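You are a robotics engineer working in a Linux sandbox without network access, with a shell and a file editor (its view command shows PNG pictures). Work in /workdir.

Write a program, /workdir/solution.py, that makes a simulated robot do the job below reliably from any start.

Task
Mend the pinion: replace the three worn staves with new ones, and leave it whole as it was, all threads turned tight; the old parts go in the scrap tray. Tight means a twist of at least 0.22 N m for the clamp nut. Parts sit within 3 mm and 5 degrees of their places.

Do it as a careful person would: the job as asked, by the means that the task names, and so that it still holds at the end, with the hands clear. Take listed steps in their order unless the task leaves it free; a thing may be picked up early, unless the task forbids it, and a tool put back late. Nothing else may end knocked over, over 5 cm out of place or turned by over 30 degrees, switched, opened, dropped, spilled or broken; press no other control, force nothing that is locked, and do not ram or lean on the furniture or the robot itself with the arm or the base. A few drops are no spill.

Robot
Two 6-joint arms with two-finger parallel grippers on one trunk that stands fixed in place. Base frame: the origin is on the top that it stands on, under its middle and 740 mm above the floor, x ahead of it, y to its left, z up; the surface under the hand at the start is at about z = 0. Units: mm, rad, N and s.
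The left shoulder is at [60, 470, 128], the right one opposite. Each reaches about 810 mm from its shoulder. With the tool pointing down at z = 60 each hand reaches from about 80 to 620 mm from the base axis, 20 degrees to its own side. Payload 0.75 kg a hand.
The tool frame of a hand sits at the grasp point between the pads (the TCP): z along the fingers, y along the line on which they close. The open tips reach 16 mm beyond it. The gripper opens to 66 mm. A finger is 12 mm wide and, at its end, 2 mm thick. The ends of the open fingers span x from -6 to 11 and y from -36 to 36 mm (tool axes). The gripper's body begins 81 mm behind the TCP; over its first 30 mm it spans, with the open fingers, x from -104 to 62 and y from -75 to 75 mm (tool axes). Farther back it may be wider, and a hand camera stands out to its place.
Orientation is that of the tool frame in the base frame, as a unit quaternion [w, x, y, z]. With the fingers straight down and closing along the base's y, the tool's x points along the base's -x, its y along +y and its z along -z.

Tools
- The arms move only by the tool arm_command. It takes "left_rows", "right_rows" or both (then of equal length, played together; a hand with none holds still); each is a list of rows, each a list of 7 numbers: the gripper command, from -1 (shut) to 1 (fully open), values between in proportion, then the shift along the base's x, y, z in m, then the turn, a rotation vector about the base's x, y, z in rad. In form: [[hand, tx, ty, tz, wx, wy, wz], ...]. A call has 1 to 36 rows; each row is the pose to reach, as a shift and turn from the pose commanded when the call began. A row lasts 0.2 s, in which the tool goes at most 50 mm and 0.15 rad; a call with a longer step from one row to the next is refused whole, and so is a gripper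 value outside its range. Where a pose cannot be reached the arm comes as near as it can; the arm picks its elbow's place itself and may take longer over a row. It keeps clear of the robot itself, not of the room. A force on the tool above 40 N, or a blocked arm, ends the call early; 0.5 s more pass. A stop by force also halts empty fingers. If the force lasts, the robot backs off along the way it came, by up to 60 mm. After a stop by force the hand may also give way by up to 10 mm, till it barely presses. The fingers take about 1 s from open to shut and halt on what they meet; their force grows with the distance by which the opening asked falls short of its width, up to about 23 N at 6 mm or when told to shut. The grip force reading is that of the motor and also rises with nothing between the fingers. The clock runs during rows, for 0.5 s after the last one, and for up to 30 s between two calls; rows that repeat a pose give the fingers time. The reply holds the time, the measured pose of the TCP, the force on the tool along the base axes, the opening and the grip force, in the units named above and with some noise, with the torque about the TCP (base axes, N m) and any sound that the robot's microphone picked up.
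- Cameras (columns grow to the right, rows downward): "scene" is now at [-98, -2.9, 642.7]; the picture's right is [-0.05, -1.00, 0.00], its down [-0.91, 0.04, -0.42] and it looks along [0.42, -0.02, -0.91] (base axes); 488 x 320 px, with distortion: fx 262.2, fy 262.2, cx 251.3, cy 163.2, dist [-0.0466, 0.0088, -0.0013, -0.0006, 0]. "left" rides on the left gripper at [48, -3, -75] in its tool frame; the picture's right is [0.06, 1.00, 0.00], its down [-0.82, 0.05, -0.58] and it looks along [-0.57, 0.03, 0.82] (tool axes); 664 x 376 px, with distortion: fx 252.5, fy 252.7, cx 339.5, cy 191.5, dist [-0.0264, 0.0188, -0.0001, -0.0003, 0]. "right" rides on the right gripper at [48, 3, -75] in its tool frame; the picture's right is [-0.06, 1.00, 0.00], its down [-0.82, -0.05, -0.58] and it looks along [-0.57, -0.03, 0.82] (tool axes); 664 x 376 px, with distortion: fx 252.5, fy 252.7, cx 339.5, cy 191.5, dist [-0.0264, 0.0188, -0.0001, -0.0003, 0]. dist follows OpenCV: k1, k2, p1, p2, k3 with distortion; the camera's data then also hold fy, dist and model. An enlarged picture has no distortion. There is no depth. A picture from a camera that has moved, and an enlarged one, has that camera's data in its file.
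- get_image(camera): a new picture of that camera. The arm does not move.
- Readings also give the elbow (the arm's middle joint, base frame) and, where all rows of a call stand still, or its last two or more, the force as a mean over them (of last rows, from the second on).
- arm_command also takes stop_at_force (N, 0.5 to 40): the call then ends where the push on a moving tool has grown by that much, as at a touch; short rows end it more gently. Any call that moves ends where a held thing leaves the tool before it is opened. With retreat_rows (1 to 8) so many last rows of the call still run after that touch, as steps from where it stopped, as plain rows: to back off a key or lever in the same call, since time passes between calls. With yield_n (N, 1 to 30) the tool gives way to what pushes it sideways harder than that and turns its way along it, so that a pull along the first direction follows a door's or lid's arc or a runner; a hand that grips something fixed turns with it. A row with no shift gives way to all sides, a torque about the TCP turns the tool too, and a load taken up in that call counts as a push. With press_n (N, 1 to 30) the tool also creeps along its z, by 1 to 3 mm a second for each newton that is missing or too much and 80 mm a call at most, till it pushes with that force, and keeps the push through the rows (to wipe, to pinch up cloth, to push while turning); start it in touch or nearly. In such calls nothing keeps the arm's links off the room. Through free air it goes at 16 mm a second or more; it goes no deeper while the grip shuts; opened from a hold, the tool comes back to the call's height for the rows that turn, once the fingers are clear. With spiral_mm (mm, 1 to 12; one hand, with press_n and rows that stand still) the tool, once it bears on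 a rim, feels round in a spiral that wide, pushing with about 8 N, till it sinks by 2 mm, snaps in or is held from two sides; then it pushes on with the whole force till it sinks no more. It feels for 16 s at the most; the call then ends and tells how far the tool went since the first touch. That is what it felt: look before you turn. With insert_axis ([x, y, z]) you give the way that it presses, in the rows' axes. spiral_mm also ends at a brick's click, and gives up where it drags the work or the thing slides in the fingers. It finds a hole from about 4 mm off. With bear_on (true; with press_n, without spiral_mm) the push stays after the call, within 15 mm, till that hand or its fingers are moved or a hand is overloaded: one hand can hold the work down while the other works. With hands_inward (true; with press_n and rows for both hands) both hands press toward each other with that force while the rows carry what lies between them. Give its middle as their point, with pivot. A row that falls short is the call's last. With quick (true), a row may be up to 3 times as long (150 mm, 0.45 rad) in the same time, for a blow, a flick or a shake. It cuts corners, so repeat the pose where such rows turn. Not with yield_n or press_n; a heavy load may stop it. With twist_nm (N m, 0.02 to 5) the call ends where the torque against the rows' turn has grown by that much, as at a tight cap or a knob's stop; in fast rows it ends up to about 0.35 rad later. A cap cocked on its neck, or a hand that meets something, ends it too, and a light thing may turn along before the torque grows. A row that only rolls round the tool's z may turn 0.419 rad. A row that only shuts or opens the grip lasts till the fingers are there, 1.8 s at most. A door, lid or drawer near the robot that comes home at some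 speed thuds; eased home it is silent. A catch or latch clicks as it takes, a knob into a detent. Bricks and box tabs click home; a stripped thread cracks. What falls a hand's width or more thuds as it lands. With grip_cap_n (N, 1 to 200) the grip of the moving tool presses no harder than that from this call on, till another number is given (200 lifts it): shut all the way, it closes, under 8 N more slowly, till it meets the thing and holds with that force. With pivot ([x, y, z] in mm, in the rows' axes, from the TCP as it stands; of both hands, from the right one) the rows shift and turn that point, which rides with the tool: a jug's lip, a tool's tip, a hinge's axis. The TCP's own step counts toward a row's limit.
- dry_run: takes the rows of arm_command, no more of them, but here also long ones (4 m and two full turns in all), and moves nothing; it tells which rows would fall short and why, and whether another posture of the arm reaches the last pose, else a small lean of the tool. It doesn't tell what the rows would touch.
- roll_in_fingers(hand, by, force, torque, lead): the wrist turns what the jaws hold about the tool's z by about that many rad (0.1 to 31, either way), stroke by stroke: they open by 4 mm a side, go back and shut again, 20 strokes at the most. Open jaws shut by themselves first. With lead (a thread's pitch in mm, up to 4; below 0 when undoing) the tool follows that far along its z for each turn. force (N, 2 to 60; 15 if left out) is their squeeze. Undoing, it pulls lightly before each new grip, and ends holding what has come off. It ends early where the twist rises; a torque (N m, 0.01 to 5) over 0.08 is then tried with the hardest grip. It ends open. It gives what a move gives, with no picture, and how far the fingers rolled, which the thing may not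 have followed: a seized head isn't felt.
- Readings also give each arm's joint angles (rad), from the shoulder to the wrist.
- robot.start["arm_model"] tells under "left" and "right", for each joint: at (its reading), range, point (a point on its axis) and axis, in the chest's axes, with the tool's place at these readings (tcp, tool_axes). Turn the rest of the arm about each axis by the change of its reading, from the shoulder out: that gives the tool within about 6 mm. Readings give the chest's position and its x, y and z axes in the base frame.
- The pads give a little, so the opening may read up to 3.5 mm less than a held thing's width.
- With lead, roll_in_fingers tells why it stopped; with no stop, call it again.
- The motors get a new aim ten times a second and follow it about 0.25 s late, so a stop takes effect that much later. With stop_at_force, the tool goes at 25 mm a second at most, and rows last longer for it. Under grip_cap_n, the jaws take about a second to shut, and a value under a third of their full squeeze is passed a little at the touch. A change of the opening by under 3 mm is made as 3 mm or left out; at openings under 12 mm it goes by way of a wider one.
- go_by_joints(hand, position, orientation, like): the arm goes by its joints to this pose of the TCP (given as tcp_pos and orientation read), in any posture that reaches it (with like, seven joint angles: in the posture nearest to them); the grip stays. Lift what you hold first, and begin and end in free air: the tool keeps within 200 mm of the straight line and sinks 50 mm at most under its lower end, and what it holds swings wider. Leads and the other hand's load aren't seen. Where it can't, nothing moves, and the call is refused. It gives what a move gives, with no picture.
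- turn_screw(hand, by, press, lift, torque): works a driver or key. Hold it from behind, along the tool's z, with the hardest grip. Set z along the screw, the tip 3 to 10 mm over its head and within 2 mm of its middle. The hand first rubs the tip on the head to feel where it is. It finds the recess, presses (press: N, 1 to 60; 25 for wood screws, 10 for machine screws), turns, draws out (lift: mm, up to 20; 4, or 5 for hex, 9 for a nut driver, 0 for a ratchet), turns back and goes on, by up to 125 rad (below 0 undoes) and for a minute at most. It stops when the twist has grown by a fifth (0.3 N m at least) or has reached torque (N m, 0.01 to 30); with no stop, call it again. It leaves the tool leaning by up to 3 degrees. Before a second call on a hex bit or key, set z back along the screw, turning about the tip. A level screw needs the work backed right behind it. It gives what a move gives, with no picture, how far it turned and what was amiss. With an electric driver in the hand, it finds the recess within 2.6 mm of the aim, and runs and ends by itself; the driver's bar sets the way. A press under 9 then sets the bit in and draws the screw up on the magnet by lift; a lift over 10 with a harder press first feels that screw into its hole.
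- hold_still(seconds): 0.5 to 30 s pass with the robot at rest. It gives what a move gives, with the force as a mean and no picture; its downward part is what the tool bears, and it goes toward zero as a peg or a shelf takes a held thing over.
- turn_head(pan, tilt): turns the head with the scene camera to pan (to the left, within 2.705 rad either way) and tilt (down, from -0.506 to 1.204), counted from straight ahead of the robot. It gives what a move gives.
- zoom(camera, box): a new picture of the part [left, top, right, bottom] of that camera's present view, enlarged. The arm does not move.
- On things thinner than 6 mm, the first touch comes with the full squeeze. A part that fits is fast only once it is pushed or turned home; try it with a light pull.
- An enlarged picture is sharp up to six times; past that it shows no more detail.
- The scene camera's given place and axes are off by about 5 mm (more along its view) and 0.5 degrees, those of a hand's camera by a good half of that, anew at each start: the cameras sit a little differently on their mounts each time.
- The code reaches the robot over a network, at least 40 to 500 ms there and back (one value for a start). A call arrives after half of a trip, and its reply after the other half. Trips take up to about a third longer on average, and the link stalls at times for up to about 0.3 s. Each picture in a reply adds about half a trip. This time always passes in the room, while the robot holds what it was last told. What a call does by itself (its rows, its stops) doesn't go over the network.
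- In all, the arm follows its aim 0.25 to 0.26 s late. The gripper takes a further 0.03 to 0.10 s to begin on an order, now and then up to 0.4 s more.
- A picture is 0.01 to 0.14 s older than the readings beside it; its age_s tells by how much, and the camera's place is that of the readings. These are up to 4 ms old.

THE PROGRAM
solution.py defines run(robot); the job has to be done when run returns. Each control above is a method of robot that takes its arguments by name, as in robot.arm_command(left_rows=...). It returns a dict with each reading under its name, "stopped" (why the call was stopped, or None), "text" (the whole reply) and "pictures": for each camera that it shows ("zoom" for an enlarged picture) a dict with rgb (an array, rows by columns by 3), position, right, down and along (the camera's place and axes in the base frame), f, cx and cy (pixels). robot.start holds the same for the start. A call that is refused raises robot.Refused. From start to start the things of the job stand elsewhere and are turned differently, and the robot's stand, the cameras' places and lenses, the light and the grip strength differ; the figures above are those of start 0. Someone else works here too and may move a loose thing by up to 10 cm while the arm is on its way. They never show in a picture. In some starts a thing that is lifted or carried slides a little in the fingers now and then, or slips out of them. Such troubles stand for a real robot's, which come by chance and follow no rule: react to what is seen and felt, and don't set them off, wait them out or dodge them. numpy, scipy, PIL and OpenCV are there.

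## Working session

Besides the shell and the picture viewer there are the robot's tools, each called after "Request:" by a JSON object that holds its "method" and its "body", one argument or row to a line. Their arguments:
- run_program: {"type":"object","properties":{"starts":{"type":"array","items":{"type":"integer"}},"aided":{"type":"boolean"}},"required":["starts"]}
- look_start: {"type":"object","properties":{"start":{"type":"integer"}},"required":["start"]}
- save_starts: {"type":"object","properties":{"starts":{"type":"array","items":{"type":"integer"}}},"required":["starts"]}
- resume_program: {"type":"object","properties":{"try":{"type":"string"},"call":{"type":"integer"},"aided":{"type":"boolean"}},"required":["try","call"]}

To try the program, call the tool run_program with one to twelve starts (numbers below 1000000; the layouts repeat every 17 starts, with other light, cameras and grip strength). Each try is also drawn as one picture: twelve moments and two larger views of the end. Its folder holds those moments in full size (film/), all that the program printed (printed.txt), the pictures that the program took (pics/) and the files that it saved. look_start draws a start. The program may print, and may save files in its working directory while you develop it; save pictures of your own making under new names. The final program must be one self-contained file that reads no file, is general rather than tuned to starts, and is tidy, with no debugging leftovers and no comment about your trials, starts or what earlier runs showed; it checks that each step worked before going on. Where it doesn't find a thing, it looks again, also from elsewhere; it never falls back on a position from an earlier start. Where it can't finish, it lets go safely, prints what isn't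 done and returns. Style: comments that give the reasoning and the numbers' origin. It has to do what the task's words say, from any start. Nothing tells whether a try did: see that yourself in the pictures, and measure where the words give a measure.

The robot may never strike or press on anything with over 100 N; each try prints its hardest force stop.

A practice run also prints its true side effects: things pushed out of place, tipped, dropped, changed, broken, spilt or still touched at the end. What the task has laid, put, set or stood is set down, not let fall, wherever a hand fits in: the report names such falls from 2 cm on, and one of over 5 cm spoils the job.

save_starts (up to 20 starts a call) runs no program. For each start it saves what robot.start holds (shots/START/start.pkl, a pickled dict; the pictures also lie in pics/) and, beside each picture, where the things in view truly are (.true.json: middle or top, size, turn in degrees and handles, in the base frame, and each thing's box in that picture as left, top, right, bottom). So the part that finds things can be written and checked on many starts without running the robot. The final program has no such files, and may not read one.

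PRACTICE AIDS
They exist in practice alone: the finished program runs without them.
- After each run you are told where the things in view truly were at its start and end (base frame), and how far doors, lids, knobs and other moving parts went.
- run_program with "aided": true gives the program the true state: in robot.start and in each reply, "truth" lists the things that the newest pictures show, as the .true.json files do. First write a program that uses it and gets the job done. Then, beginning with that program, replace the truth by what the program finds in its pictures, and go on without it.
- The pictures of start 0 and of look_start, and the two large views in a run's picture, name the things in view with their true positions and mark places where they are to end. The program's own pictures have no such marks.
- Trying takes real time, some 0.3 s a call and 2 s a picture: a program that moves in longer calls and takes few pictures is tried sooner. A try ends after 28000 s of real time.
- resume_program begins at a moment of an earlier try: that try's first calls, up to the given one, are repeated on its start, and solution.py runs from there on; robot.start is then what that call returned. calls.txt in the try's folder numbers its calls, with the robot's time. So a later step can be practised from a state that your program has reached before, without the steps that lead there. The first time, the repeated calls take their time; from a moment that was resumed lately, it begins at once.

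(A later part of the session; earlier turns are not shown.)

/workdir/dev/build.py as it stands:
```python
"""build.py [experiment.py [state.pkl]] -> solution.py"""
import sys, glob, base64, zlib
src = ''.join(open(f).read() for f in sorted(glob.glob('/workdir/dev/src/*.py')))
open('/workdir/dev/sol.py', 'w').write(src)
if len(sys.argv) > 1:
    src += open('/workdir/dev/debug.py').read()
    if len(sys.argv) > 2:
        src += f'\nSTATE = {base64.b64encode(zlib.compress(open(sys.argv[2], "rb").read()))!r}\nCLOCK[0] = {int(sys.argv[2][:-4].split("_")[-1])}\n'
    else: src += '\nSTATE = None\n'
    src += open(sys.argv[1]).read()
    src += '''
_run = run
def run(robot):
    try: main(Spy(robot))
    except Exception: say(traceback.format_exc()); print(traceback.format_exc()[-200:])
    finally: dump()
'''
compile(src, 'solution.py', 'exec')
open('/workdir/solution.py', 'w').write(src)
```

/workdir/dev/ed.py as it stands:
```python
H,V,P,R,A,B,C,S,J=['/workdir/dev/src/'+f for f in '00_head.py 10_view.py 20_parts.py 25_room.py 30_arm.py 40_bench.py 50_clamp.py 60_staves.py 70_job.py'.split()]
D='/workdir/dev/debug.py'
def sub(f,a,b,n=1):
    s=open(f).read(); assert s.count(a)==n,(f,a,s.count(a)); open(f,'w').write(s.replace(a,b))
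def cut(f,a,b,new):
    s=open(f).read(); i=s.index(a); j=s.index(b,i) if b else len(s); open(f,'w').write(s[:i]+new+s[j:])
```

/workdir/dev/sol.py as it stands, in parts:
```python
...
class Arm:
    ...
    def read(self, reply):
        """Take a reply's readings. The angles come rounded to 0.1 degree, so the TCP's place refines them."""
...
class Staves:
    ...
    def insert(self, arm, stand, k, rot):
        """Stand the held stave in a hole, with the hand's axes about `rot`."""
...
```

```bash
cd /workdir && cat dev/src/50_clamp.py
```

```text
# ---------------------------------------------------------------------------------------------------------------
# The nut and the top disc

# A way to hold a part: the point gripped and the hand's possible bearings, both in the part's frame; where that point
# then lies in the tool frame; the opening to come with, the one read with the part, and how far that may be off.
Hold = namedtuple('Hold', 'point sides at opening width slack', defaults=[3.0])
BY_TIPS = Hold(17 * Z, (-np.pi / 2, np.pi / 2), np.array([0.7, 0, 4]), WIDEST, 53.0)
BY_TIPS_LYING = BY_TIPS._replace(point=15 * Z, at=np.array([PAD_X, 0, 12]))     # they lie only 7 mm over the bench
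BY_WINGS = [Hold(np.array([x, 0, 18]), (0, np.pi), np.array([PAD_X, 0, 11]), 16.0, 3.3, 1.6) for x in (-20, 20)]
BY_RIM = Hold(1.5 * Z, np.array([-0.6, 0, 0.6, 2.54, np.pi, 3.74]), PADS, WIDEST, 36.5)
ANYHOW = Hold(9 * Z, np.arange(-2, 3) * 0.25 + [[0], [np.pi]], np.array([PAD_X, 0, TIP_Z]), 46.0, 22.0, 19.0)
BY_HUB = Hold(28 * Z, np.arange(24) * np.pi / 12, PADS, WIDEST, 41.2)
# How the nut may lie, as a tilt and the doubt about that: upright; cocked any way, as on the edge of the pinion's
# plate; lying; upside down.
NUT_TILTS = [(0 * X, 0.01), (0 * X, 0.15), *((0.35 * heading(k * np.pi / 4), 0.2) for k in range(4)),
             (NUT_LYING * X, 0.1), (2.55 * X, 0.25), (3.0 * X, 0.25)]
NUT_LOOSE_Z = 162.0                     # where the nut's base rests on the stud before the thread takes
# The grip on the wings' tips slips at 0.3 N m, and creeps even under less. So on its thread the nut is turned by the
# fingers standing as a fork astride its cone: they meet the wings' faces 0.95 rad from crosswise.
FORK, FORK_PLAY = 34.0, 0.95
FORK_OVER = np.array([0.7, 0.0, 25.0])              # the nut's base in the tool frame then
STROKE = 1.9                            # the wrist turns this far either side of its middle bearing
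TIGHT = 0.45                            # N m; twice what is asked, as the wrist's friction blurs readings by 0.1


def next_from(begin, angle, way):
    """The first bearing from `begin` on, going that way round, which equals `angle` but for half turns."""
    return begin + way * ((way * (angle - begin)) % np.pi)


class Clamp:
    """Takes the nut and the top disc off and puts them back, with the arm that is nearer."""

    def __init__(self, bench):
        self.bench = bench
        self.arm = bench.nearest(bench.centre)
        self.side = bench.facing(self.arm, bench.centre)        # strokes of the wrist lie evenly about this bearing
        self.nut = bench.centre + NUT_Z * Z         # where each was last seen or put
        self.disc = bench.centre + DISC_Z * Z
        self.wings = self.nut_home = self.disc_home = None
        self.failures = 0       # tries at picking up the nut since the last one that worked

    # Finding

    def on_pinion(self, place):
        return gap(place, self.bench.centre) < 15 and place[2] > SEAT_Z

    def see_nut(self, place, skew=0.0):
        """The nut's Fit if it is near that place, however it lies."""
        arm, middle, best = self.arm, at_height(place, max(place[2], 0) + 12), None
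        if not self.bench.in_sight(arm, middle):
            return None
        view = self.bench.look_down(arm, middle, self.bench.facing(arm, place) + skew, 130, 2)
        for tilt, doubt in NUT_TILTS:
            fit = locate(view, about(nut_shape, 12 * Z), middle, turn(tilt), [3, 3, 3, doubt, doubt, 0.1], 22,
                         np.radians(np.arange(0, 360 if tilt.any() else 180, 10)))
            under, fit.pos = fit.pos - 12 * Z, fit.pos - 12 * fit.rot[:, 2]
            # An upright nut looks much like one that is upside down and farther off, which would be in the bench.
            if fit.share > SEEN - 0.06 and under[2] > -8 and is_brass(view, fit.pos, fit.rot):
                if not best or fit.count > best.count:
                    best, self.nut, self.wings = fit, under, yaw_of(fit.rot)
                    self.bench.note('nut', self.nut)
                if fit.share > 0.65 and doubt < 0.1:
                    break
        return best

    def spot_nut(self, place):
        """The same for a nut up to 120 mm from the place, which is first sought by its colour from farther off."""
        arm, bench = self.arm, self.bench
        if bench.in_sight(arm, place + 12 * Z):
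            view = bench.look_down(arm, place + 12 * Z, bench.facing(arm, place), 285)
            plan = Plan(view, place, (120, 120), place[2] + 12, 3.0)
            score, spot, _ = plan.match(plan.brass(), nut_stamp, 50, [0])[0]
            if score > 0.3:
                return self.see_nut(spot - 12 * Z) or self.see_nut(spot - 12 * Z, 1.3)
        return None

    def find_nut(self):
        bench = self.bench
        if fit := self.see_nut(self.nut):
            return fit
        for places in (bench.likely_places('nut', self.nut, Plan.brass, nut_stamp, 50, 10),
                       [bench.centre + (DISC_Z + DISC_THICK) * Z, *bench.nooks()]):
            for place in places:
                if fit := self.spot_nut(place):
                    return fit
        raise Trouble('the nut was not found')

    def see_disc(self, place):
        """The top disc's Fit if it is near that place, with x toward its blind hole."""
        if not self.bench.in_sight(self.arm, place + DISC_THICK * Z):
            return None
        for side in self.bench.facing(self.arm, place) + np.array([0, 0.8, -0.8]):
            view = self.bench.look_down(self.arm, place + DISC_THICK * Z, side, 190)
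            fit = locate(view, bare_disc_shape, place, LEVEL, [3, 3, 4, 0.05, 0.05, 0.1], 25,
                         np.radians(np.arange(0, 90, 5)))
            if fit.share < SEEN:
                return None
            if len(blind := blind_holes(view, fit.pos, fit.rot)) == 1:
                self.disc, fit.rot = fit.pos, fit.rot @ turn(blind[0] * np.pi / 4 * Z)
                self.bench.note('disc', fit.pos, fit.rot)
                return fit
        raise Trouble("the top disc's way round could not be told")

    def find_disc(self):
        """It may also have dropped onto the pinion, and stuck on the tenons or the arbor."""
        for places in (self.bench.likely_places('disc', self.disc, Plan.dark_spots, holes_stamp, 68, DISC_THICK),
                       [self.bench.centre + (DISC_Z + rise) * Z for rise in (5, 20, 35)]):
            for place in places:
                if fit := self.see_disc(place):
                    return fit
        raise Trouble('the top disc was not found')

    # Gripping

    def pick_up(self, name, pos, rot, hold, sides=()):
        """Take a part by this hold if there is room, in line with it if possible, and near to these bearings."""
        arm, sides = self.arm, np.array([self.bench.facing(self.arm, pos), *sides])
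        points = self.bench.obstacles(name, 'pinion' if self.on_pinion(pos) else None)
        leaning = [(lean, rot @ hand_axes(side, lean))
                   for side in np.ravel(hold.sides) for lean in np.arange(-31, 32) * 0.1]
        grips = [(12 * abs(lean) + 0.5 * np.abs(wrap(yaw_of(axes) - sides)).max(),
                  with_point_at(pos + rot @ hold.point, axes, hold.at))
                 for lean, axes in leaning if tilt_of(-axes[:, 2]) < SLANT + 0.05]
        if not (grip := arm.best_of(grips, Room(points, hold.opening, hold.width), 8)):
            return False
        arm.come_down(*grip, hold.opening)
        arm.seize(pos, rot, hold.width, hold.slack)
        del self.bench.things[name]
        arm.lift(20, 2.5)
        return True

    def take_nut(self, fit):
        """Take it by the first hold that has room; the last, across its cone as it comes, will do for moving it."""
        tilt, cone = tilt_of(fit.rot[:, 2]), at_height(fit.pos + 7 * fit.rot[:, 2], self.nut[2])
        holds = [BY_TIPS, *BY_WINGS] if tilt < 1 else [BY_TIPS_LYING] + [BY_RIM] * int(tilt > 2.5)
        ways = [(fit.pos, fit.rot, hold) for hold in holds] + [(cone, turn(self.wings * Z), ANYHOW)]
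        # After two grips that have failed on the bench, something unforeseen is taken to be in the fingers' way.
        on_bench, self.failures = self.nut[2] < SEAT_Z, self.failures + 1
        taken = not (on_bench and self.failures > 2) and any(self.pick_up('nut', *way) for way in ways)
        self.failures = 0
        if not taken:
            arms = sorted(self.bench.arms, key=lambda arm: arm is not self.arm)
            if on_bench and any(self.drag_nut(arm) for arm in arms):
                raise Mishap('the nut had to be drawn into the open')
            raise Trouble('the hand finds no room at the nut')

    def drag_nut(self, arm):
        """Shut fingers need little room: their tips press on the nut with some 8 N and draw it along the bench."""
        points, facing, top = self.bench.obstacles('nut'), self.bench.facing(arm, self.nut), self.nut + 12 * Z
        poses = [(4 * lean + 0.3 * abs(skew), with_point_at(top, hand_axes(facing + skew, lean), [PAD_X, 0, TIP_Z]))
                 for skew in np.arange(-12, 12) * np.pi / 12 for lean in np.arange(0, SLANT, 0.1)]
        steps = sorted(ring(ORIGIN, 45), key=lambda step: -sum(gap(points.T, top + s * step).min() for s in (0.3, 1)))
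        room = Room(points[points[:, 2] > 20], 0)       # on the nut the tips are clear of what is lower
        for step in steps[:10]:
            # Tips that land 11 mm behind the nut's middle still draw it along if they slide off it.
            within = [(cost + dearer, (pos - back * unit(step), rot)) for cost, (pos, rot) in poses
                      if arm.reaches(pos + step, rot) for back, dearer in ((11, 0), (0, 3))]
            if pose := arm.best_of(within, room, 12):
                self.bench.use(arm).come_down(pose[0] + 20 * Z, pose[1], 0)
                if arm.touch(30):
                    arm.lift(-2, 2)
                    arm.glide(arm.target()[0] + step, pose[1], 4)
                    self.nut = self.nut + step / 2      # it may have come all the way, or not at all
                arm.lift(30)
                return True
        return False

    def take_disc(self, fit):
        """The turn that it needs to go home is shared out between the hand's bearings here and over the pinion."""
        at_home = self.side + yaw_of(fit.rot) - yaw_of(self.disc_home[1])
        if not self.pick_up('disc', fit.pos, fit.rot, BY_HUB, [at_home]):
            raise Trouble('the hand finds no room at the top disc')
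        if self.on_pinion(fit.pos):
            self.arm.lift(CLEAR_Z - self.arm.pos[2], 5)

    def in_line(self, hold):
        """Whether the hand has its part by this hold, and straight enough to put it on the pinion."""
        arm = self.arm
        return abs(arm.width - hold.width) < 3 and tilt_of(-arm.held[1][:, 2]) < 0.08 and arm.mishaps < 2

    # The thread. A `way` of 1 undoes the nut, one of -1 does it up.

    def stand_fork(self, way):
        """Stand the fingers across the wings, with 0.55 rad of the play left; gives the angle of the stroke."""
        arm = self.arm
        side = next_from(self.side - way * (STROKE + 0.1), self.wings + way * (FORK_PLAY - 0.55), way)
        pos, rot = with_point_at(self.nut, hand_axes(side), FORK_OVER)
        if np.linalg.norm(arm.pos - pos) > 10:
            arm.come_down(pos, rot)
        else:
            arm.roll(side - self.side - wrap(yaw_of(arm.target()[1]) - self.side))
            if np.linalg.norm(arm.pos - pos) > 1.8:
                arm.place(pos, rot, 1.2)
        arm.fingers(FORK)
        return self.side + way * STROKE - side

    def end_stroke(self, stroke):
        """Open the fork, and reckon where its stroke has left the nut."""
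        turned = stroke - np.sign(stroke) * 0.55
        self.wings, self.nut = self.wings + turned, self.nut + turned / (2 * np.pi) * PITCH * Z
        self.arm.fingers(WIDEST)

    def spin(self, way, height):
        """Run the nut along its thread till it has passed that height. The limit on the twist is only a guard."""
        while way * (height - self.nut[2]) > 0:
            stroke = self.stand_fork(way)
            self.arm.roll(stroke, twist_nm=TIGHT if way < 0 else 2 * TIGHT)
            self.end_stroke(stroke)

    def grip_nut(self, begin, way):
        """Grip the wings' tips, at the hand's first bearing from `begin` on that suits them; gives that bearing."""
        side = next_from(begin, self.wings + np.pi / 2, way)
        self.arm.come_down(*with_point_at(self.nut + BY_TIPS.point, hand_axes(side), BY_TIPS.at))
        self.arm.seize(self.nut, turn(self.wings * Z), BY_TIPS.width)
        return side

    def comes_along(self, side, way):
        """Turn the held nut to the stroke's end and pull with some 12 N; if its thread holds, let go of it."""
        arm = self.arm
        arm.twist(self.side + way * STROKE - side, self.nut)
        before = arm.pos[2]
        arm.lift(5.5 + arm.lag()[2], 2.0)
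        if arm.pos[2] - before > 3:
            return True
        arm.lift(arm.lag()[2], 2.0)
        arm.fingers(WIDEST)
        return False

    def nut_off(self):
        """Bring the nut to a free place on the bench, from the stud or from wherever else it is."""
        arm, bench = self.arm, self.bench
        if not arm.held and self.on_pinion(self.find_nut().pos):
            self.nut_home = self.nut_home or self.nut[2]
            self.spin(1, self.nut_home + 8)         # the thread ends some 10 mm up
        spots = bench.free_spots(arm, 35, [ring(spot, 95) for spot in bench.free_spots(arm, DISC_R)[:1]])
        for _ in range(8):
            if arm.held:
                self.nut = bench.set_down(arm, spots)
                bench.note('nut', self.nut)
                return
            if not self.on_pinion((fit := self.find_nut()).pos):
                self.take_nut(fit)
            elif self.comes_along(self.grip_nut(self.side - STROKE, 1), 1):
                arm.lift(25)
        raise Trouble('the nut does not come off')

    def onto_stud(self):
        """Set the held nut on the stud and press lightly; gives the hand's bearing."""
        arm, side = self.arm, self.side + np.pi - STROKE
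        stud, rot = self.disc_home[0] - DISC_Z * Z, hand_axes(side)
        arm.travel(*arm.holding_at(stud + (STUD_Z + 22) * Z, rot), LOADED_Z)
        arm.see_held(arm.look(arm.pos - 10 * Z, 2.0), nut_shape)
        arm.place(*arm.holding_at(stud + (STUD_Z + 8) * Z, rot), 0.7, arm.held[0], 6)
        self.nut = stud + NUT_LOOSE_Z * Z
        arm.glide(*arm.holding_at(self.nut - 3 * Z, rot), 2)
        arm.jiggle(1.0)                 # the stud's tip centres the nut
        return side

    def nut_on(self):
        """Start the nut on the stud, and run it down to within a turn and a half of its seat."""
        arm = self.arm
        if not arm.held and not self.on_pinion((fit := self.find_nut()).pos):
            self.take_nut(fit)
        if arm.held and not self.in_line(BY_TIPS):
            self.nut_off()
            raise Mishap('the nut had to be set down for a better grip')
        if arm.held or self.nut[2] > self.nut_home + 8:
            if self.comes_along(self.onto_stud() if arm.held else self.grip_nut(self.side + STROKE, -1), -1):
                raise Mishap('the thread did not take')
            self.find_nut()
        self.spin(-1, self.nut_home + 2.5)

    def tighten(self):
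        arm = self.arm
        self.find_nut()
        for _ in range(8):
            stroke = self.stand_fork(-1)
            # The first steps only take up the play, so they tell the wrist's own friction.
            friction, twist, turned = np.mean([arm.creep(-0.06) for _ in range(4)]), 0.0, -0.24
            while turned > stroke:
                step = -0.08 if twist < 0.17 else -0.025        # on its seat the twist grows by up to 9 N m a rad
                twist, turned = arm.creep(step) - friction, turned + step
                if twist > TIGHT:
                    arm.roll(0.4)
                    arm.fingers(WIDEST)
                    if self.find_nut().pos[2] > self.nut_home + 2.5:
                        raise Trouble('the nut is tight before it is home')
                    return
            self.end_stroke(turned)
        raise Trouble('the nut does not get tight')

    # The disc

    def disc_off(self):
        """Bring the top disc to a free place on the bench."""
        arm, bench = self.arm, self.bench
        spots = bench.free_spots(arm, DISC_R)
        if not arm.held:
            fit = self.find_disc()
            self.disc_home = self.disc_home or (fit.pos, turn(yaw_of(fit.rot) * Z))
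            self.take_disc(fit)
        self.disc = bench.set_down(arm, spots)
        bench.note('disc', self.disc)

    def disc_on(self):
        arm, (home, axes) = self.arm, self.disc_home

        def over(height):
            return with_point_at(home + height * Z, axes @ arm.held[1].T, arm.held[0])
        if not arm.held:
            self.take_disc(self.find_disc())
        if not self.in_line(BY_HUB) or abs(wrap(yaw_of(over(0)[1]) - self.side)) > STROKE:
            self.disc_off()
            raise Mishap('the top disc had to be set down for a better grip')
        arm.travel(*arm.within_reach(*over(STUD_Z + 22 - DISC_Z)), LOADED_Z)
        self.disc = home
        arm.see_held(arm.look(), bare_disc_shape)
        # The square hole has 6 mm of room about the stud, so the disc is lined up once more just above the arbor.
        arm.place(*over(STUD_Z + 10 - DISC_Z), 1.5, arm.held[0])
        arm.place(*over(44), 0.7, arm.held[0], 6)
        # First the arbor's taper and then the tenons' chamfers lead it, each over some 2.5 mm sideways.
        for height in (28, 14, 4, -4):
            arm.glide(*over(height), 2.5)
            if arm.lag()[2] > 3.5 - min(height, 0):
                arm.jiggle()
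            if arm.lag()[2] > 4.5 - min(height, 0):
                raise Mishap('the top disc does not go down')
        arm.ease()
        arm.fingers(WIDEST)
        arm.lift(40)
        fit = self.see_disc(home)
        if not fit or abs(fit.pos[2] - home[2]) > 2.5 or np.linalg.norm(rotvec(fit.rot @ axes.T)) > 0.05:
            raise Mishap('the top disc does not sit as it did')
```

```bash
cd /workdir && cat dev/src/70_job.py; cat dev/debug.py | head -120
```

```text
# ---------------------------------------------------------------------------------------------------------------
# The job

def come_clear(arm):
    """After a mishap: keep what is still held, else open the fingers, and rise out of the work."""
    arm.mishaps += 1
    arm.learn(-arm.bias)                # what it has learnt while in touch with something would lead it astray
    for _ in range(3):
        with suppress(Mishap, arm.robot.Refused):
            arm.wait(1.0)               # time for the fingers to shut, and for what has fallen to come to rest
            if not arm.held or arm.empty():
                arm.fingers(min(max(arm.width + 8, STAVE_OPENING), WIDEST))
            pos, rot = arm.target()
            arm.glide(*arm.within_reach(pos + np.clip(CARRY_Z - pos[2], 0, 30) * Z, rot), 5)
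            return


def attempt(bench, step, *details):
    """Do a step. Each begins from what it finds, so it may be begun 12 times, or 3 where it seems hopeless."""
    patience = 12
    while True:
        try:
            return step(*details)
        except (Trouble, bench.robot.Refused) as trouble:
            if bench.out:
                come_clear(bench.out)
            patience -= 4 if type(trouble) is Trouble else 1
            if patience <= 0:
                raise


def mend(bench):
    """Does the job, and before each step yields what is undone if that step fails."""
    yield 'nothing is done'
    attempt(bench, bench.survey)
    clamp, staves = Clamp(bench), Staves(bench)
    yield 'the nut is not off'
    attempt(bench, clamp.nut_off)
    yield 'the top disc is not off'
    attempt(bench, clamp.disc_off)
    yield 'the worn staves are not all in the tray'
    attempt(bench, staves.find_worn)
    for _ in range(3):
        attempt(bench, staves.scrap)
    yield 'the new staves are not all in'
    for count in (6, 7, 8):
        attempt(bench, staves.renew, count)
    yield 'the top disc is not back'
    attempt(bench, clamp.disc_on)
    yield 'the nut is not back on'
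    attempt(bench, clamp.nut_on)
    yield 'the nut is not tight'
    attempt(bench, clamp.tighten)


def run(robot):
    bench, undone = Bench(robot), None
    try:
        for undone in mend(bench):
            pass
        print('The pinion is mended.')
    except (Trouble, robot.Refused) as trouble:
        print(f'Not finished: {undone}, nor what comes after it ({trouble}).')
    try:
        attempt(bench, bench.let_go)
    except (Trouble, robot.Refused) as trouble:
        print(f'The hands could not be taken clear ({trouble}).')


# ---- development only ----
import pickle, traceback, base64
np.set_printoptions(linewidth=220, suppress=True, precision=2)
PNG = True; TXT = []; VIEWS = []; CLOCK = [0, 0]
def say(*a): TXT.append(f'[{CLOCK[0]} {CLOCK[1]:.0f}s] ' + ' '.join(f'{x:.2f}' if isinstance(x, (float, np.floating)) else str(x) for x in a))
def keep(tag, view, **extra):
    ok, png = cv2.imencode('.png', view.rgb.astype(np.uint8)) if PNG else cv2.imencode('.jpg', view.rgb.astype(np.uint8), [1, 93])
    VIEWS.append(dict(tag=tag, call=CLOCK[0], png=png, eye=view.eye, rot=view.rot, focal=view.focal, centre=view.centre, dist=view.dist,
                      clear=np.packbits(view.clear > .5), **extra))
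def dump():
    pickle.dump(VIEWS, open('views.pkl', 'wb')); open('say.txt', 'w').write('\n'.join(TXT) + '\n')
class Spy:
    def __init__(s, robot): s._r = robot; s.start = robot.start; s.Refused = robot.Refused; s.truth = robot.start.get('truth')
    def __getattr__(s, name):
        if name.startswith('_'): raise AttributeError(name)
        def call(**k):
            r = getattr(s._r, name)(**k); CLOCK[0] += 1; CLOCK[1] = r.get('clock', CLOCK[1]); s.last = r
            if 'truth' in r: s.truth = r['truth']
            if r.get('stopped'): say('STOPPED', name, r['stopped'])
            odd = [l for l in r['text'].split('\n') if not any(l.startswith(p) for p in ('clock', 'left_', 'right_', 'chest', 'head', 'left joints', 'right joints', 'taken')) and 'it has an f' not in l]
            if odd: say('TEXT', name, odd)
            return r
        return call
def truth(robot, name): return [t for t in robot.truth if t['name'] == name]
def tell(tag, a):
    p, R = a.target()
    say(tag, a.side[0], 'pos', a.pos, 'defl', a.pos - p, np.degrees(rotvec(a.rot @ R.T)), 'w', a.width, 'f', np.array(a.reply[a.side + '_force']), 't', a.torque, 'j7', a.joints[5])
def scene_zoom(robot, point, zoom=5, tag='scene'):
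    v = View(robot.get_image(camera='scene')['pictures']['scene']) if not hasattr(scene_zoom, 'v') else scene_zoom.v
    scene_zoom.v = v
    z = View(robot.zoom(camera='scene', box=v.box(point, zoom))['pictures']['zoom']); keep(tag, z); return z
def state_save(name, obj):
    class P(pickle.Pickler):
        def persistent_id(s, o): return 'robot' if isinstance(o, Spy) else ('cls:' + o.__name__ if isinstance(o, type) and globals().get(o.__name__) is o and o.__module__ == View.__module__ else None)
        def reducer_override(s, o):
            if type(o).__module__ == View.__module__ and not isinstance(o, (type, Spy)) and hasattr(o, '__dict__') and not callable(o):
                return (object.__new__, (type(o),), o.__dict__)
            return NotImplemented
    P(open(f'state_{name}_{CLOCK[0]}.pkl', 'wb')).dump(obj); say('CHECKPOINT', name)
def state_load(robot, path):
    class U(pickle.Unpickler):
        def persistent_load(s, i): return robot if i == 'robot' else globals()[i[4:]]
    import io, zlib
    return U(io.BytesIO(zlib.decompress(base64.b64decode(STATE)))).load()

LAST = {}
import sys as _sys, time as _time
def _caller(d=2):
    f = _sys._getframe(d)
    while f.f_code.co_name.startswith(('<', '_')) and f.f_back: f = f.f_back
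    return f.f_code.co_name + '<' + f.f_back.f_code.co_name
def _report(view, shape, fit, pos, rot, who):
    if who.startswith('loose_stave') and (fit.share < .45 or LAST.get('f') is fit): return
    LAST['f'] = fit
    if shape is leaflet_shape: return say('LEAFLET', fit.pos, f'{fit.share:.2f}')
    say('FIT', who, fit.pos, 'moved', fit.pos - pos, np.degrees(rotvec(fit.rot @ rot.T)), f'share {fit.share:.2f} n {fit.count}')
    if who.startswith('loose_stave'): return
    if VIEWS and VIEWS[-1].get('id') == id(view.rgb) and VIEWS[-1]['call'] == CLOCK[0] and np.allclose(VIEWS[-1]['eye'], view.eye):
        VIEWS[-1]['pts'] = np.vstack([VIEWS[-1]['pts'], posed(view, shape, fit.pos, fit.rot)[:, 0]])
    else: keep(who.split('<')[0], view, pts=posed(view, shape, fit.pos, fit.rot)[:, 0], id=id(view.rgb), prior=(pos, rot), fit=(fit.pos, fit.rot))
_locate = locate; _inside = [0]
def locate(view, shape, pos, rot, *a, **k):
    _inside[0] += 1
    try: fit = _locate(view, shape, pos, rot, *a, **k)
    finally: _inside[0] -= 1
    _report(view, shape, fit, pos, rot, _caller()); return fit
_fit = Fit.__init__
def _init(self, view, shape, pos, rot, *a, **k):
    _fit(self, view, shape, pos, rot, *a, **k)
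    if not _inside[0]:
        for v in view: _report(v, shape, self, pos, rot, _caller())
Fit.__init__ = _init
def _trace(cls, name, after):
    f = getattr(cls, name)
    def _g(self, *a, **k):
        c0 = CLOCK[0]; r = f(self, *a, **k); after(self, a, k, r, CLOCK[0] - c0, _caller()); return r
    _g.__name__ = name
    setattr(cls, name, _g)
def _arm(name):
    def _after(a, args, k, r, n, who):
        if who.split('<')[0] in ('lift', 'lower', 'place', 'touch', 'twist', 'travel', 'ease'): return
        say(f'  {a.side[0]}.{name}', *[x for x in args[:1] if np.ndim(x) == 0], f'({n})', who.split('<')[0], 'pos', a.pos.round(1), 'lag', a.lag().round(1), 'w', a.width, f'tz {a.torque[2]:.2f}', '' if r is None else r)
    _trace(Arm, name, _after)
for _n in ('place', 'lift', 'lower', 'glide', 'roll', 'twist', 'touch', 'fingers', 'jiggle', 'travel', 'ease', 'creep'): _arm(_n)
_trace(Arm, 'calibrate', lambda a, args, k, r, n, who: say('CAL', a.side, r, np.degrees(a.zeros), a.shift, a.eye))
_trace(Arm, 'best_of', lambda s, args, k, r, n, who: say('GRIP', who, s.side, *(['None'] if r is None else [r[0], 'side', np.degrees(yaw_of(r[1])), 'lean', np.degrees(lean_on(r[1][2])), 'room', args[1].at(*r)])))
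_trace(Bench, 'free_spots', lambda s, args, k, r, n, who: say('SPOTS', len(r), r[:1]))
_trace(Bench, 'find_oblong', lambda s, args, k, r, n, who: say('OBLONG', args[0], r[0], np.degrees(r[1])))

_mishap = Trouble.__init__
def _tinit(self, *a): Exception.__init__(self, *a); say('!!', type(self).__name__, *a, _caller())
Trouble.__init__ = _tinit
_attempt = attempt
def attempt(bench, step, *d):
    say('==', step.__name__, *d, f'real {_time.time() - _T0:.0f}')
    OBJ[type(step.__self__).__name__] = step.__self__
    if CHECK and not (bench.out and bench.out.held): state_save(step.__name__ + ''.join(map(str, d)), (bench, OBJ.get('Clamp'), OBJ.get('Staves')))
    return _attempt(bench, step, *d)
_T0 = _time.time(); OBJ = {}; CHECK = True
_trace(Arm, 'see_held', lambda a, args, k, r, n, who: say('HELD', a.held[0], np.degrees(rotvec(upright(-a.held[1][:, 2])))))
#_trace(Arm, 'seize', lambda a, args, k, r, n, who: say('SEIZED', a.held[0], np.degrees(rotvec(upright(-a.held[1][:, 2])))))

_over = Bench.overviews
def _overviews(self):
    for v in _over(self):
        keep('overview', v); yield v
Bench.overviews = _overviews

_loose = loose_stave
def loose_stave(views, place):
    fit = _loose(views, place)
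    for v in views: keep('fallen', v, place=place, **({'pts': posed(v, middle_shape, fit.pos, fit.rot)[:, 0]} if fit else {}))
    say('LOOSE', place, len(views), *([fit.pos, fit.rot[:, 2], fit.share] if fit else ['none'])); return fit
```

```bash
cd /workdir/runs && for d in 055_*; do echo "--- $d $(wc -l < $d/calls.txt)"; ls $d/pics | grep png | sed 's/.png//; s/^[0-9]*_//' | cut -c1 | tr -d '\n'; echo; done; awk '{t=$2; d=t-p; p=t; if($4!="arm_command") printf "[%s %s] ", $1, substr($4,1,5); else printf "%.0f ", d}' 055_start80/calls.txt | fold -w 220
```

```text
--- 055_start75 518
lrszzszssrrrrllllzsszzzslzszrrzrrzrrszzzzzzzzzzzzzzzlllzzzzz
--- 055_start76 498
lrszzszssrrrrllllzsszzzslzszrrzrrzrrszzzzzzzzzzzzzzzlllzzzzz
--- 055_start77 551
lrszzszssllllrrrrzsszzzsrzszrrzrrzrrszzzzzzzzzzzzzzzrrrzzzzz
--- 055_start78 540
lrszzszssrrrrllllzsszzzslzszrrzrrzrrszzzzzzzzzzzzzzzlllzlzzzzz
--- 055_start79 520
lrszzszssllllrrrrzsszzsrzszrrzrrzrrszzzzzzzzzzzzzzzrrrrzzzzz
--- 055_start80 533
lrszzszssrrrrllllzsszzzssslzszrrzrrzrrszzzzzzzzzzzzzzzlllzzzzz
--- 055_start81 523
lrszzszssrrrrllllzsszzzslzszrrzrrzrrszzzzzzzzzzzzzzzlllzlzsszzzzz
--- 055_start82 544
lrszzszssrrrrllllzsszzzslzszrrzrrzrrszzzzzzzzzzzzzzzlllzzzzz
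--- 055_start83 541
lrszzszssrrrrllllzsszzzslzszrrzrrzrrszzzzzzzzzzzzzzzlllzzzzz
--- 055_start84 552
lrszzszssllllrrrrzsszzzzsrzszrrzrrzrrszzzzzzzzzzzzzzzrrrzzzzz
--- 055_start85 516
lrszzszssrrrrllllzsszzzslslslzszrrzrrzrrszzzzzzzzzzzzzzzllslllzzzzz
--- 055_start86 564
lrszzszssllllrrrrzsszzsrzszrrzrrzrrszzzzzzzzzzzzzzzrrrzzzzz
[1 go_by] 1 [3 zoom] [4 go_by] 1 [6 zoom] [7 turn_] [8 get_i] [9 zoom] [10 get_i] [11 get_i] 6 [13 get_i] 5 [15 get_i] 7 [17 get_i] 5 [19 get_i] 5 5 [22 get_i] 5 [24 get_i] 7 [26 get_i] 5 [28 get_i] 4 [30 zoom] 4 2 2 2 2
 3 2 3 2 4 2 2 2 2 4 2 4 2 2 4 2 4 2 2 2 4 2 4 2 4 2 4 2 2 2 2 4 2 4 2 4 2 4 2 4 2 4 2 2 2 2 2 4 2 4 2 4 2 6 [90 get_i] [91 get_i] 6 [93 zoom] 4 2 2 2 2 3 3 4 4 2 2 2 6 [107 zoom] 5 2 3 3 4 4 2 2 2 6 [118 zoom] 5 2 3 3 4
 3 [125 hold_] 2 2 [128 go_by] 4 [130 get_i] [131 get_i] 7 2 2 2 2 2 2 2 2 2 2 2 2 2 6 [147 get_i] 5 [149 get_i] 3 2 3 3 3 3 5 2 2 2 2 2 2 2 2 2 2 2 2 2 5 [171 zoom] 5 [173 get_i] 8 [175 zoom] 2 2 2 2 3 2 3 7 [184 get_i]
 5 3 2 2 2 2 2 2 6 [194 get_i] 6 [196 zoom] 2 2 2 3 2 3 6 [204 get_i] 6 3 2 2 2 2 2 2 6 [214 get_i] 8 [216 zoom] 2 2 2 3 2 3 8 [224 get_i] 6 3 2 2 2 2 2 2 6 [234 get_i] 4 [236 get_i] 4 [238 zoom] 4 [240 zoom] 2 2 2 2 3 2
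 3 8 [249 zoom] 3 2 2 2 2 2 2 2 2 [259 zoom] 2 3 [262 zoom] 6 [264 zoom] 4 [266 zoom] 2 2 3 2 3 6 [273 zoom] 2 2 2 2 2 2 2 2 2 [283 zoom] 2 3 [286 zoom] 5 [288 zoom] 5 [290 zoom] 2 3 2 3 8 4 [297 zoom] 3 2 2 2 2 2 [304 z
oom] 2 3 [307 zoom] 8 3 [310 get_i] 4 2 2 2 3 3 3 5 [319 get_i] 3 2 2 2 2 2 2 2 2 3 2 2 4 2 2 2 2 3 [338 get_i] 6 [340 zoom] 7 2 2 2 3 3 3 8 [349 zoom] 3 2 2 2 2 3 4 4 4 2 2 2 6 [363 zoom] 4 2 2 2 2 3 2 2 2 4 2 2 4 2 4 2
 2 4 2 4 2 2 2 2 4 2 4 2 2 4 2 4 2 2 4 2 4 2 2 2 2 2 4 2 4 2 2 2 2 2 4 2 4 2 2 2 2 4 2 4 2 2 2 2 2 4 2 6 [432 zoom] 6 2 2 2 2 3 2 1 1 1 1 1 1 1 1 1 1 1 1 1 1 1 1 1 1 1 1 1 1 1 1 1 1 1 1 1 1 1 1 1 1 1 1 1 1 1 1 1 1 1 1 1 
1 1 1 2 4 2 2 2 2 2 1 1 1 1 1 1 1 1 1 1 1 1 1 1 1 1 1 1 1 1 1 1 1 1 1 1 1 1 1 1 1 1 1 1 2 2 4 [532 zoom] 6 
```

```bash
cd /workdir && cp solution.py dev/final_055.py && for d in runs/055_*; do echo "$d: $(grep hold_still $d/calls.txt | tr '\n' ';')"; done && cat > solution.py <<'EOF'
def run(robot):
    print(robot.start['text'])
EOF
```

```text
runs/055_start75: 
runs/055_start76: 
runs/055_start77: 
runs/055_start78: 
runs/055_start79: 281 798.5 s hold_still;
runs/055_start80: 125 331.9 s hold_still;
runs/055_start81: 349 874.6 s hold_still;
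runs/055_start82: 
runs/055_start83: 
runs/055_start84: 
runs/055_start85: 143 380.7 s hold_still;312 802.5 s hold_still;
runs/055_start86: 
```

Request:
{"method": "resume_program", "body": {
  "try": "runs/055_start80",
  "call": 124
}}

```text
start 80: the program ran to its end; ended at 330 s after 0 calls; force stops 1, the hardest at 40 N; side effects: lp nut is still touched; picture: runs/056_start80/film.png
truly, at the start (base frame, mm): pale stave middle [295.0, -10.0, 76.0], turned -90.0 degrees; pale stave middle [224.0, 347.0, 54.0], turned -81.0 degrees; pale stave middle [345.0, 40.0, 76.0], turned -90.0 degrees; pale stave middle [330.0, 75.0, 76.0], turned -90.0 degrees; pale stave middle [233.0, 288.0, 54.0], turned -81.0 degrees; pale stave middle [260.0, 75.0, 76.0], turned -90.0 degrees; pale stave middle [242.0, 229.0, 54.0], turned -81.0 degrees; pale stave middle [260.0, 5.0, 76.0], turned -90.0 degrees; top disc middle [295.0, 40.0, 133.0], turned -90.0 degrees; clamp nut middle [295.0, 40.0, 165.0], turned -90.0 degrees; worn stave middle [330.0, 5.0, 76.0], turned -90.0 degrees; worn stave middle [295.0, 90.0, 76.0], turned -90.0 degrees; worn stave middle [245.0, 40.0, 76.0], turned -90.0 degrees; scrap top [275.0, -242.0, 4.0], turned -61.0 degrees; stave rack middle [233.0, 288.0, 8.0], turned -81.0 degrees; scrap tray middle [275.0, -242.0, 18.0], turned -61.0 degrees
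truly, at the end (base frame, mm): pale stave middle [295.0, -10.0, 76.0], turned -90.0 degrees; pale stave middle [224.0, 347.0, 54.0], turned -81.0 degrees; pale stave middle [345.0, 40.0, 76.0], turned -90.0 degrees; pale stave middle [330.0, 75.0, 76.0], turned -90.0 degrees; pale stave middle [233.0, 288.0, 54.0], turned -81.0 degrees; pale stave middle [260.0, 75.0, 76.0], turned -90.0 degrees; pale stave middle [242.0, 229.0, 54.0], turned -81.0 degrees; pale stave middle [260.0, 5.0, 76.0], turned -90.0 degrees; top disc middle [295.0, 40.0, 133.0], turned -90.0 degrees; clamp nut middle [294.0, 40.0, 176.0], turned -31.0 degrees; worn stave middle [330.0, 5.0, 76.0], turned -90.0 degrees; worn stave middle [295.0, 90.0, 76.0], turned -90.0 degrees; worn stave middle [245.0, 40.0, 76.0], turned -90.0 degrees; scrap top [275.0, -242.0, 4.0], turned -61.0 degrees; stave rack middle [233.0, 288.0, 8.0], turned -81.0 degrees; scrap tray middle [275.0, -242.0, 18.0], turned -61.0 degrees
clock: 330.3
left_tcp_pos: [294.7, 43.1, 183.9]
left_orientation: [-0.015, -0.491, 0.871, 0.0]
left_force: [1.8, -1.5, 0.8]
left_wrist_torque: [0.08, 0.0, 0.1]
left_width: 53.1
left_gripper_force: 25.8
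left_joint angles: [1.056, 0.464, 0.0, 1.061, 0.031, 1.616, 2.082]
left_elbow: [152.2, 306.9, 370.0]
right_tcp_pos: [285.6, -407.9, 320.7]
right_orientation: [0.007, -0.13, 0.991, -0.02]
right_force: [0.3, -0.1, -0.4]
right_wrist_torque: [-0.02, 0.0, -0.01]
right_width: 66.0
right_gripper_force: 0.0
right_joint angles: [0.305, -0.37, 0.0, 1.632, -0.044, 1.873, 0.031]
right_elbow: [9.0, -486.2, 429.2]
left joints allow a turn about the tool's z of: [5.061, -0.873]
chest position: [0.0, -0.0, 127.9]
chest axes: [[1.0, 0.0, 0.0], [0.0, 1.0, 0.0], [0.0, 0.0, 1.0]]
head pan, tilt: [0.0, 1.051]
stops so far: 1, the hardest at 40 N
stopped in row 13 (left hand): the force on the tool passed its limit at 40 N (the readings are from after the stop); the commanded pose is now the measured one
```

```bash
cd /workdir && python3 - <<'EOF'
import sys
sys.path.insert(0,'/workdir/dev')
from ed import *
sub(J, """            if patience <= 0:
                raise
""", """            if patience <= 0:
                raise
            print(f'Trying again ({trouble}).')
""")
EOF
python3 dev/build.py && diff dev/final_055.py solution.py; python3 - <<'EOF'
import ast, re
src = open('/workdir/solution.py').read()
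tree = ast.parse(src)
names = set()
for n in ast.walk(tree):
    if isinstance(n, (ast.FunctionDef, ast.ClassDef)): names.add(n.name)
    elif isinstance(n, ast.alias): names.add((n.asname or n.name).split('.')[0])
for n in tree.body:
    if isinstance(n, ast.Assign):
        for t in n.targets:
            for m in ast.walk(t):
                if isinstance(m, ast.Name): names.add(m.id)
print('unused:', [n for n in sorted(names) if len(re.findall(r'\b' + n + r'\b', src)) < 2])
print('prints:', [l.strip() for l in src.split('\n') if 'print(' in l])
EOF
grep -n -i '#.*\(tried\|trial\|earlier run\|start [0-9]\|showed\|todo\)' solution.py
```

```text
2131a2132
>             print(f'Trying again ({trouble}).')
unused: []
prints: ["print(f'Trying again ({trouble}).')", "print('The pinion is mended.')", "print(f'Not finished: {undone}, nor what comes after it ({trouble}).')", "print(f'The hands could not be taken clear ({trouble}).')"]
1158:            # Dark things behind the fingers can spoil their outline, so another background is tried if need be.
1736:        # A shoulder is easily taken for a tip, so each line is tried at three places along it.
```

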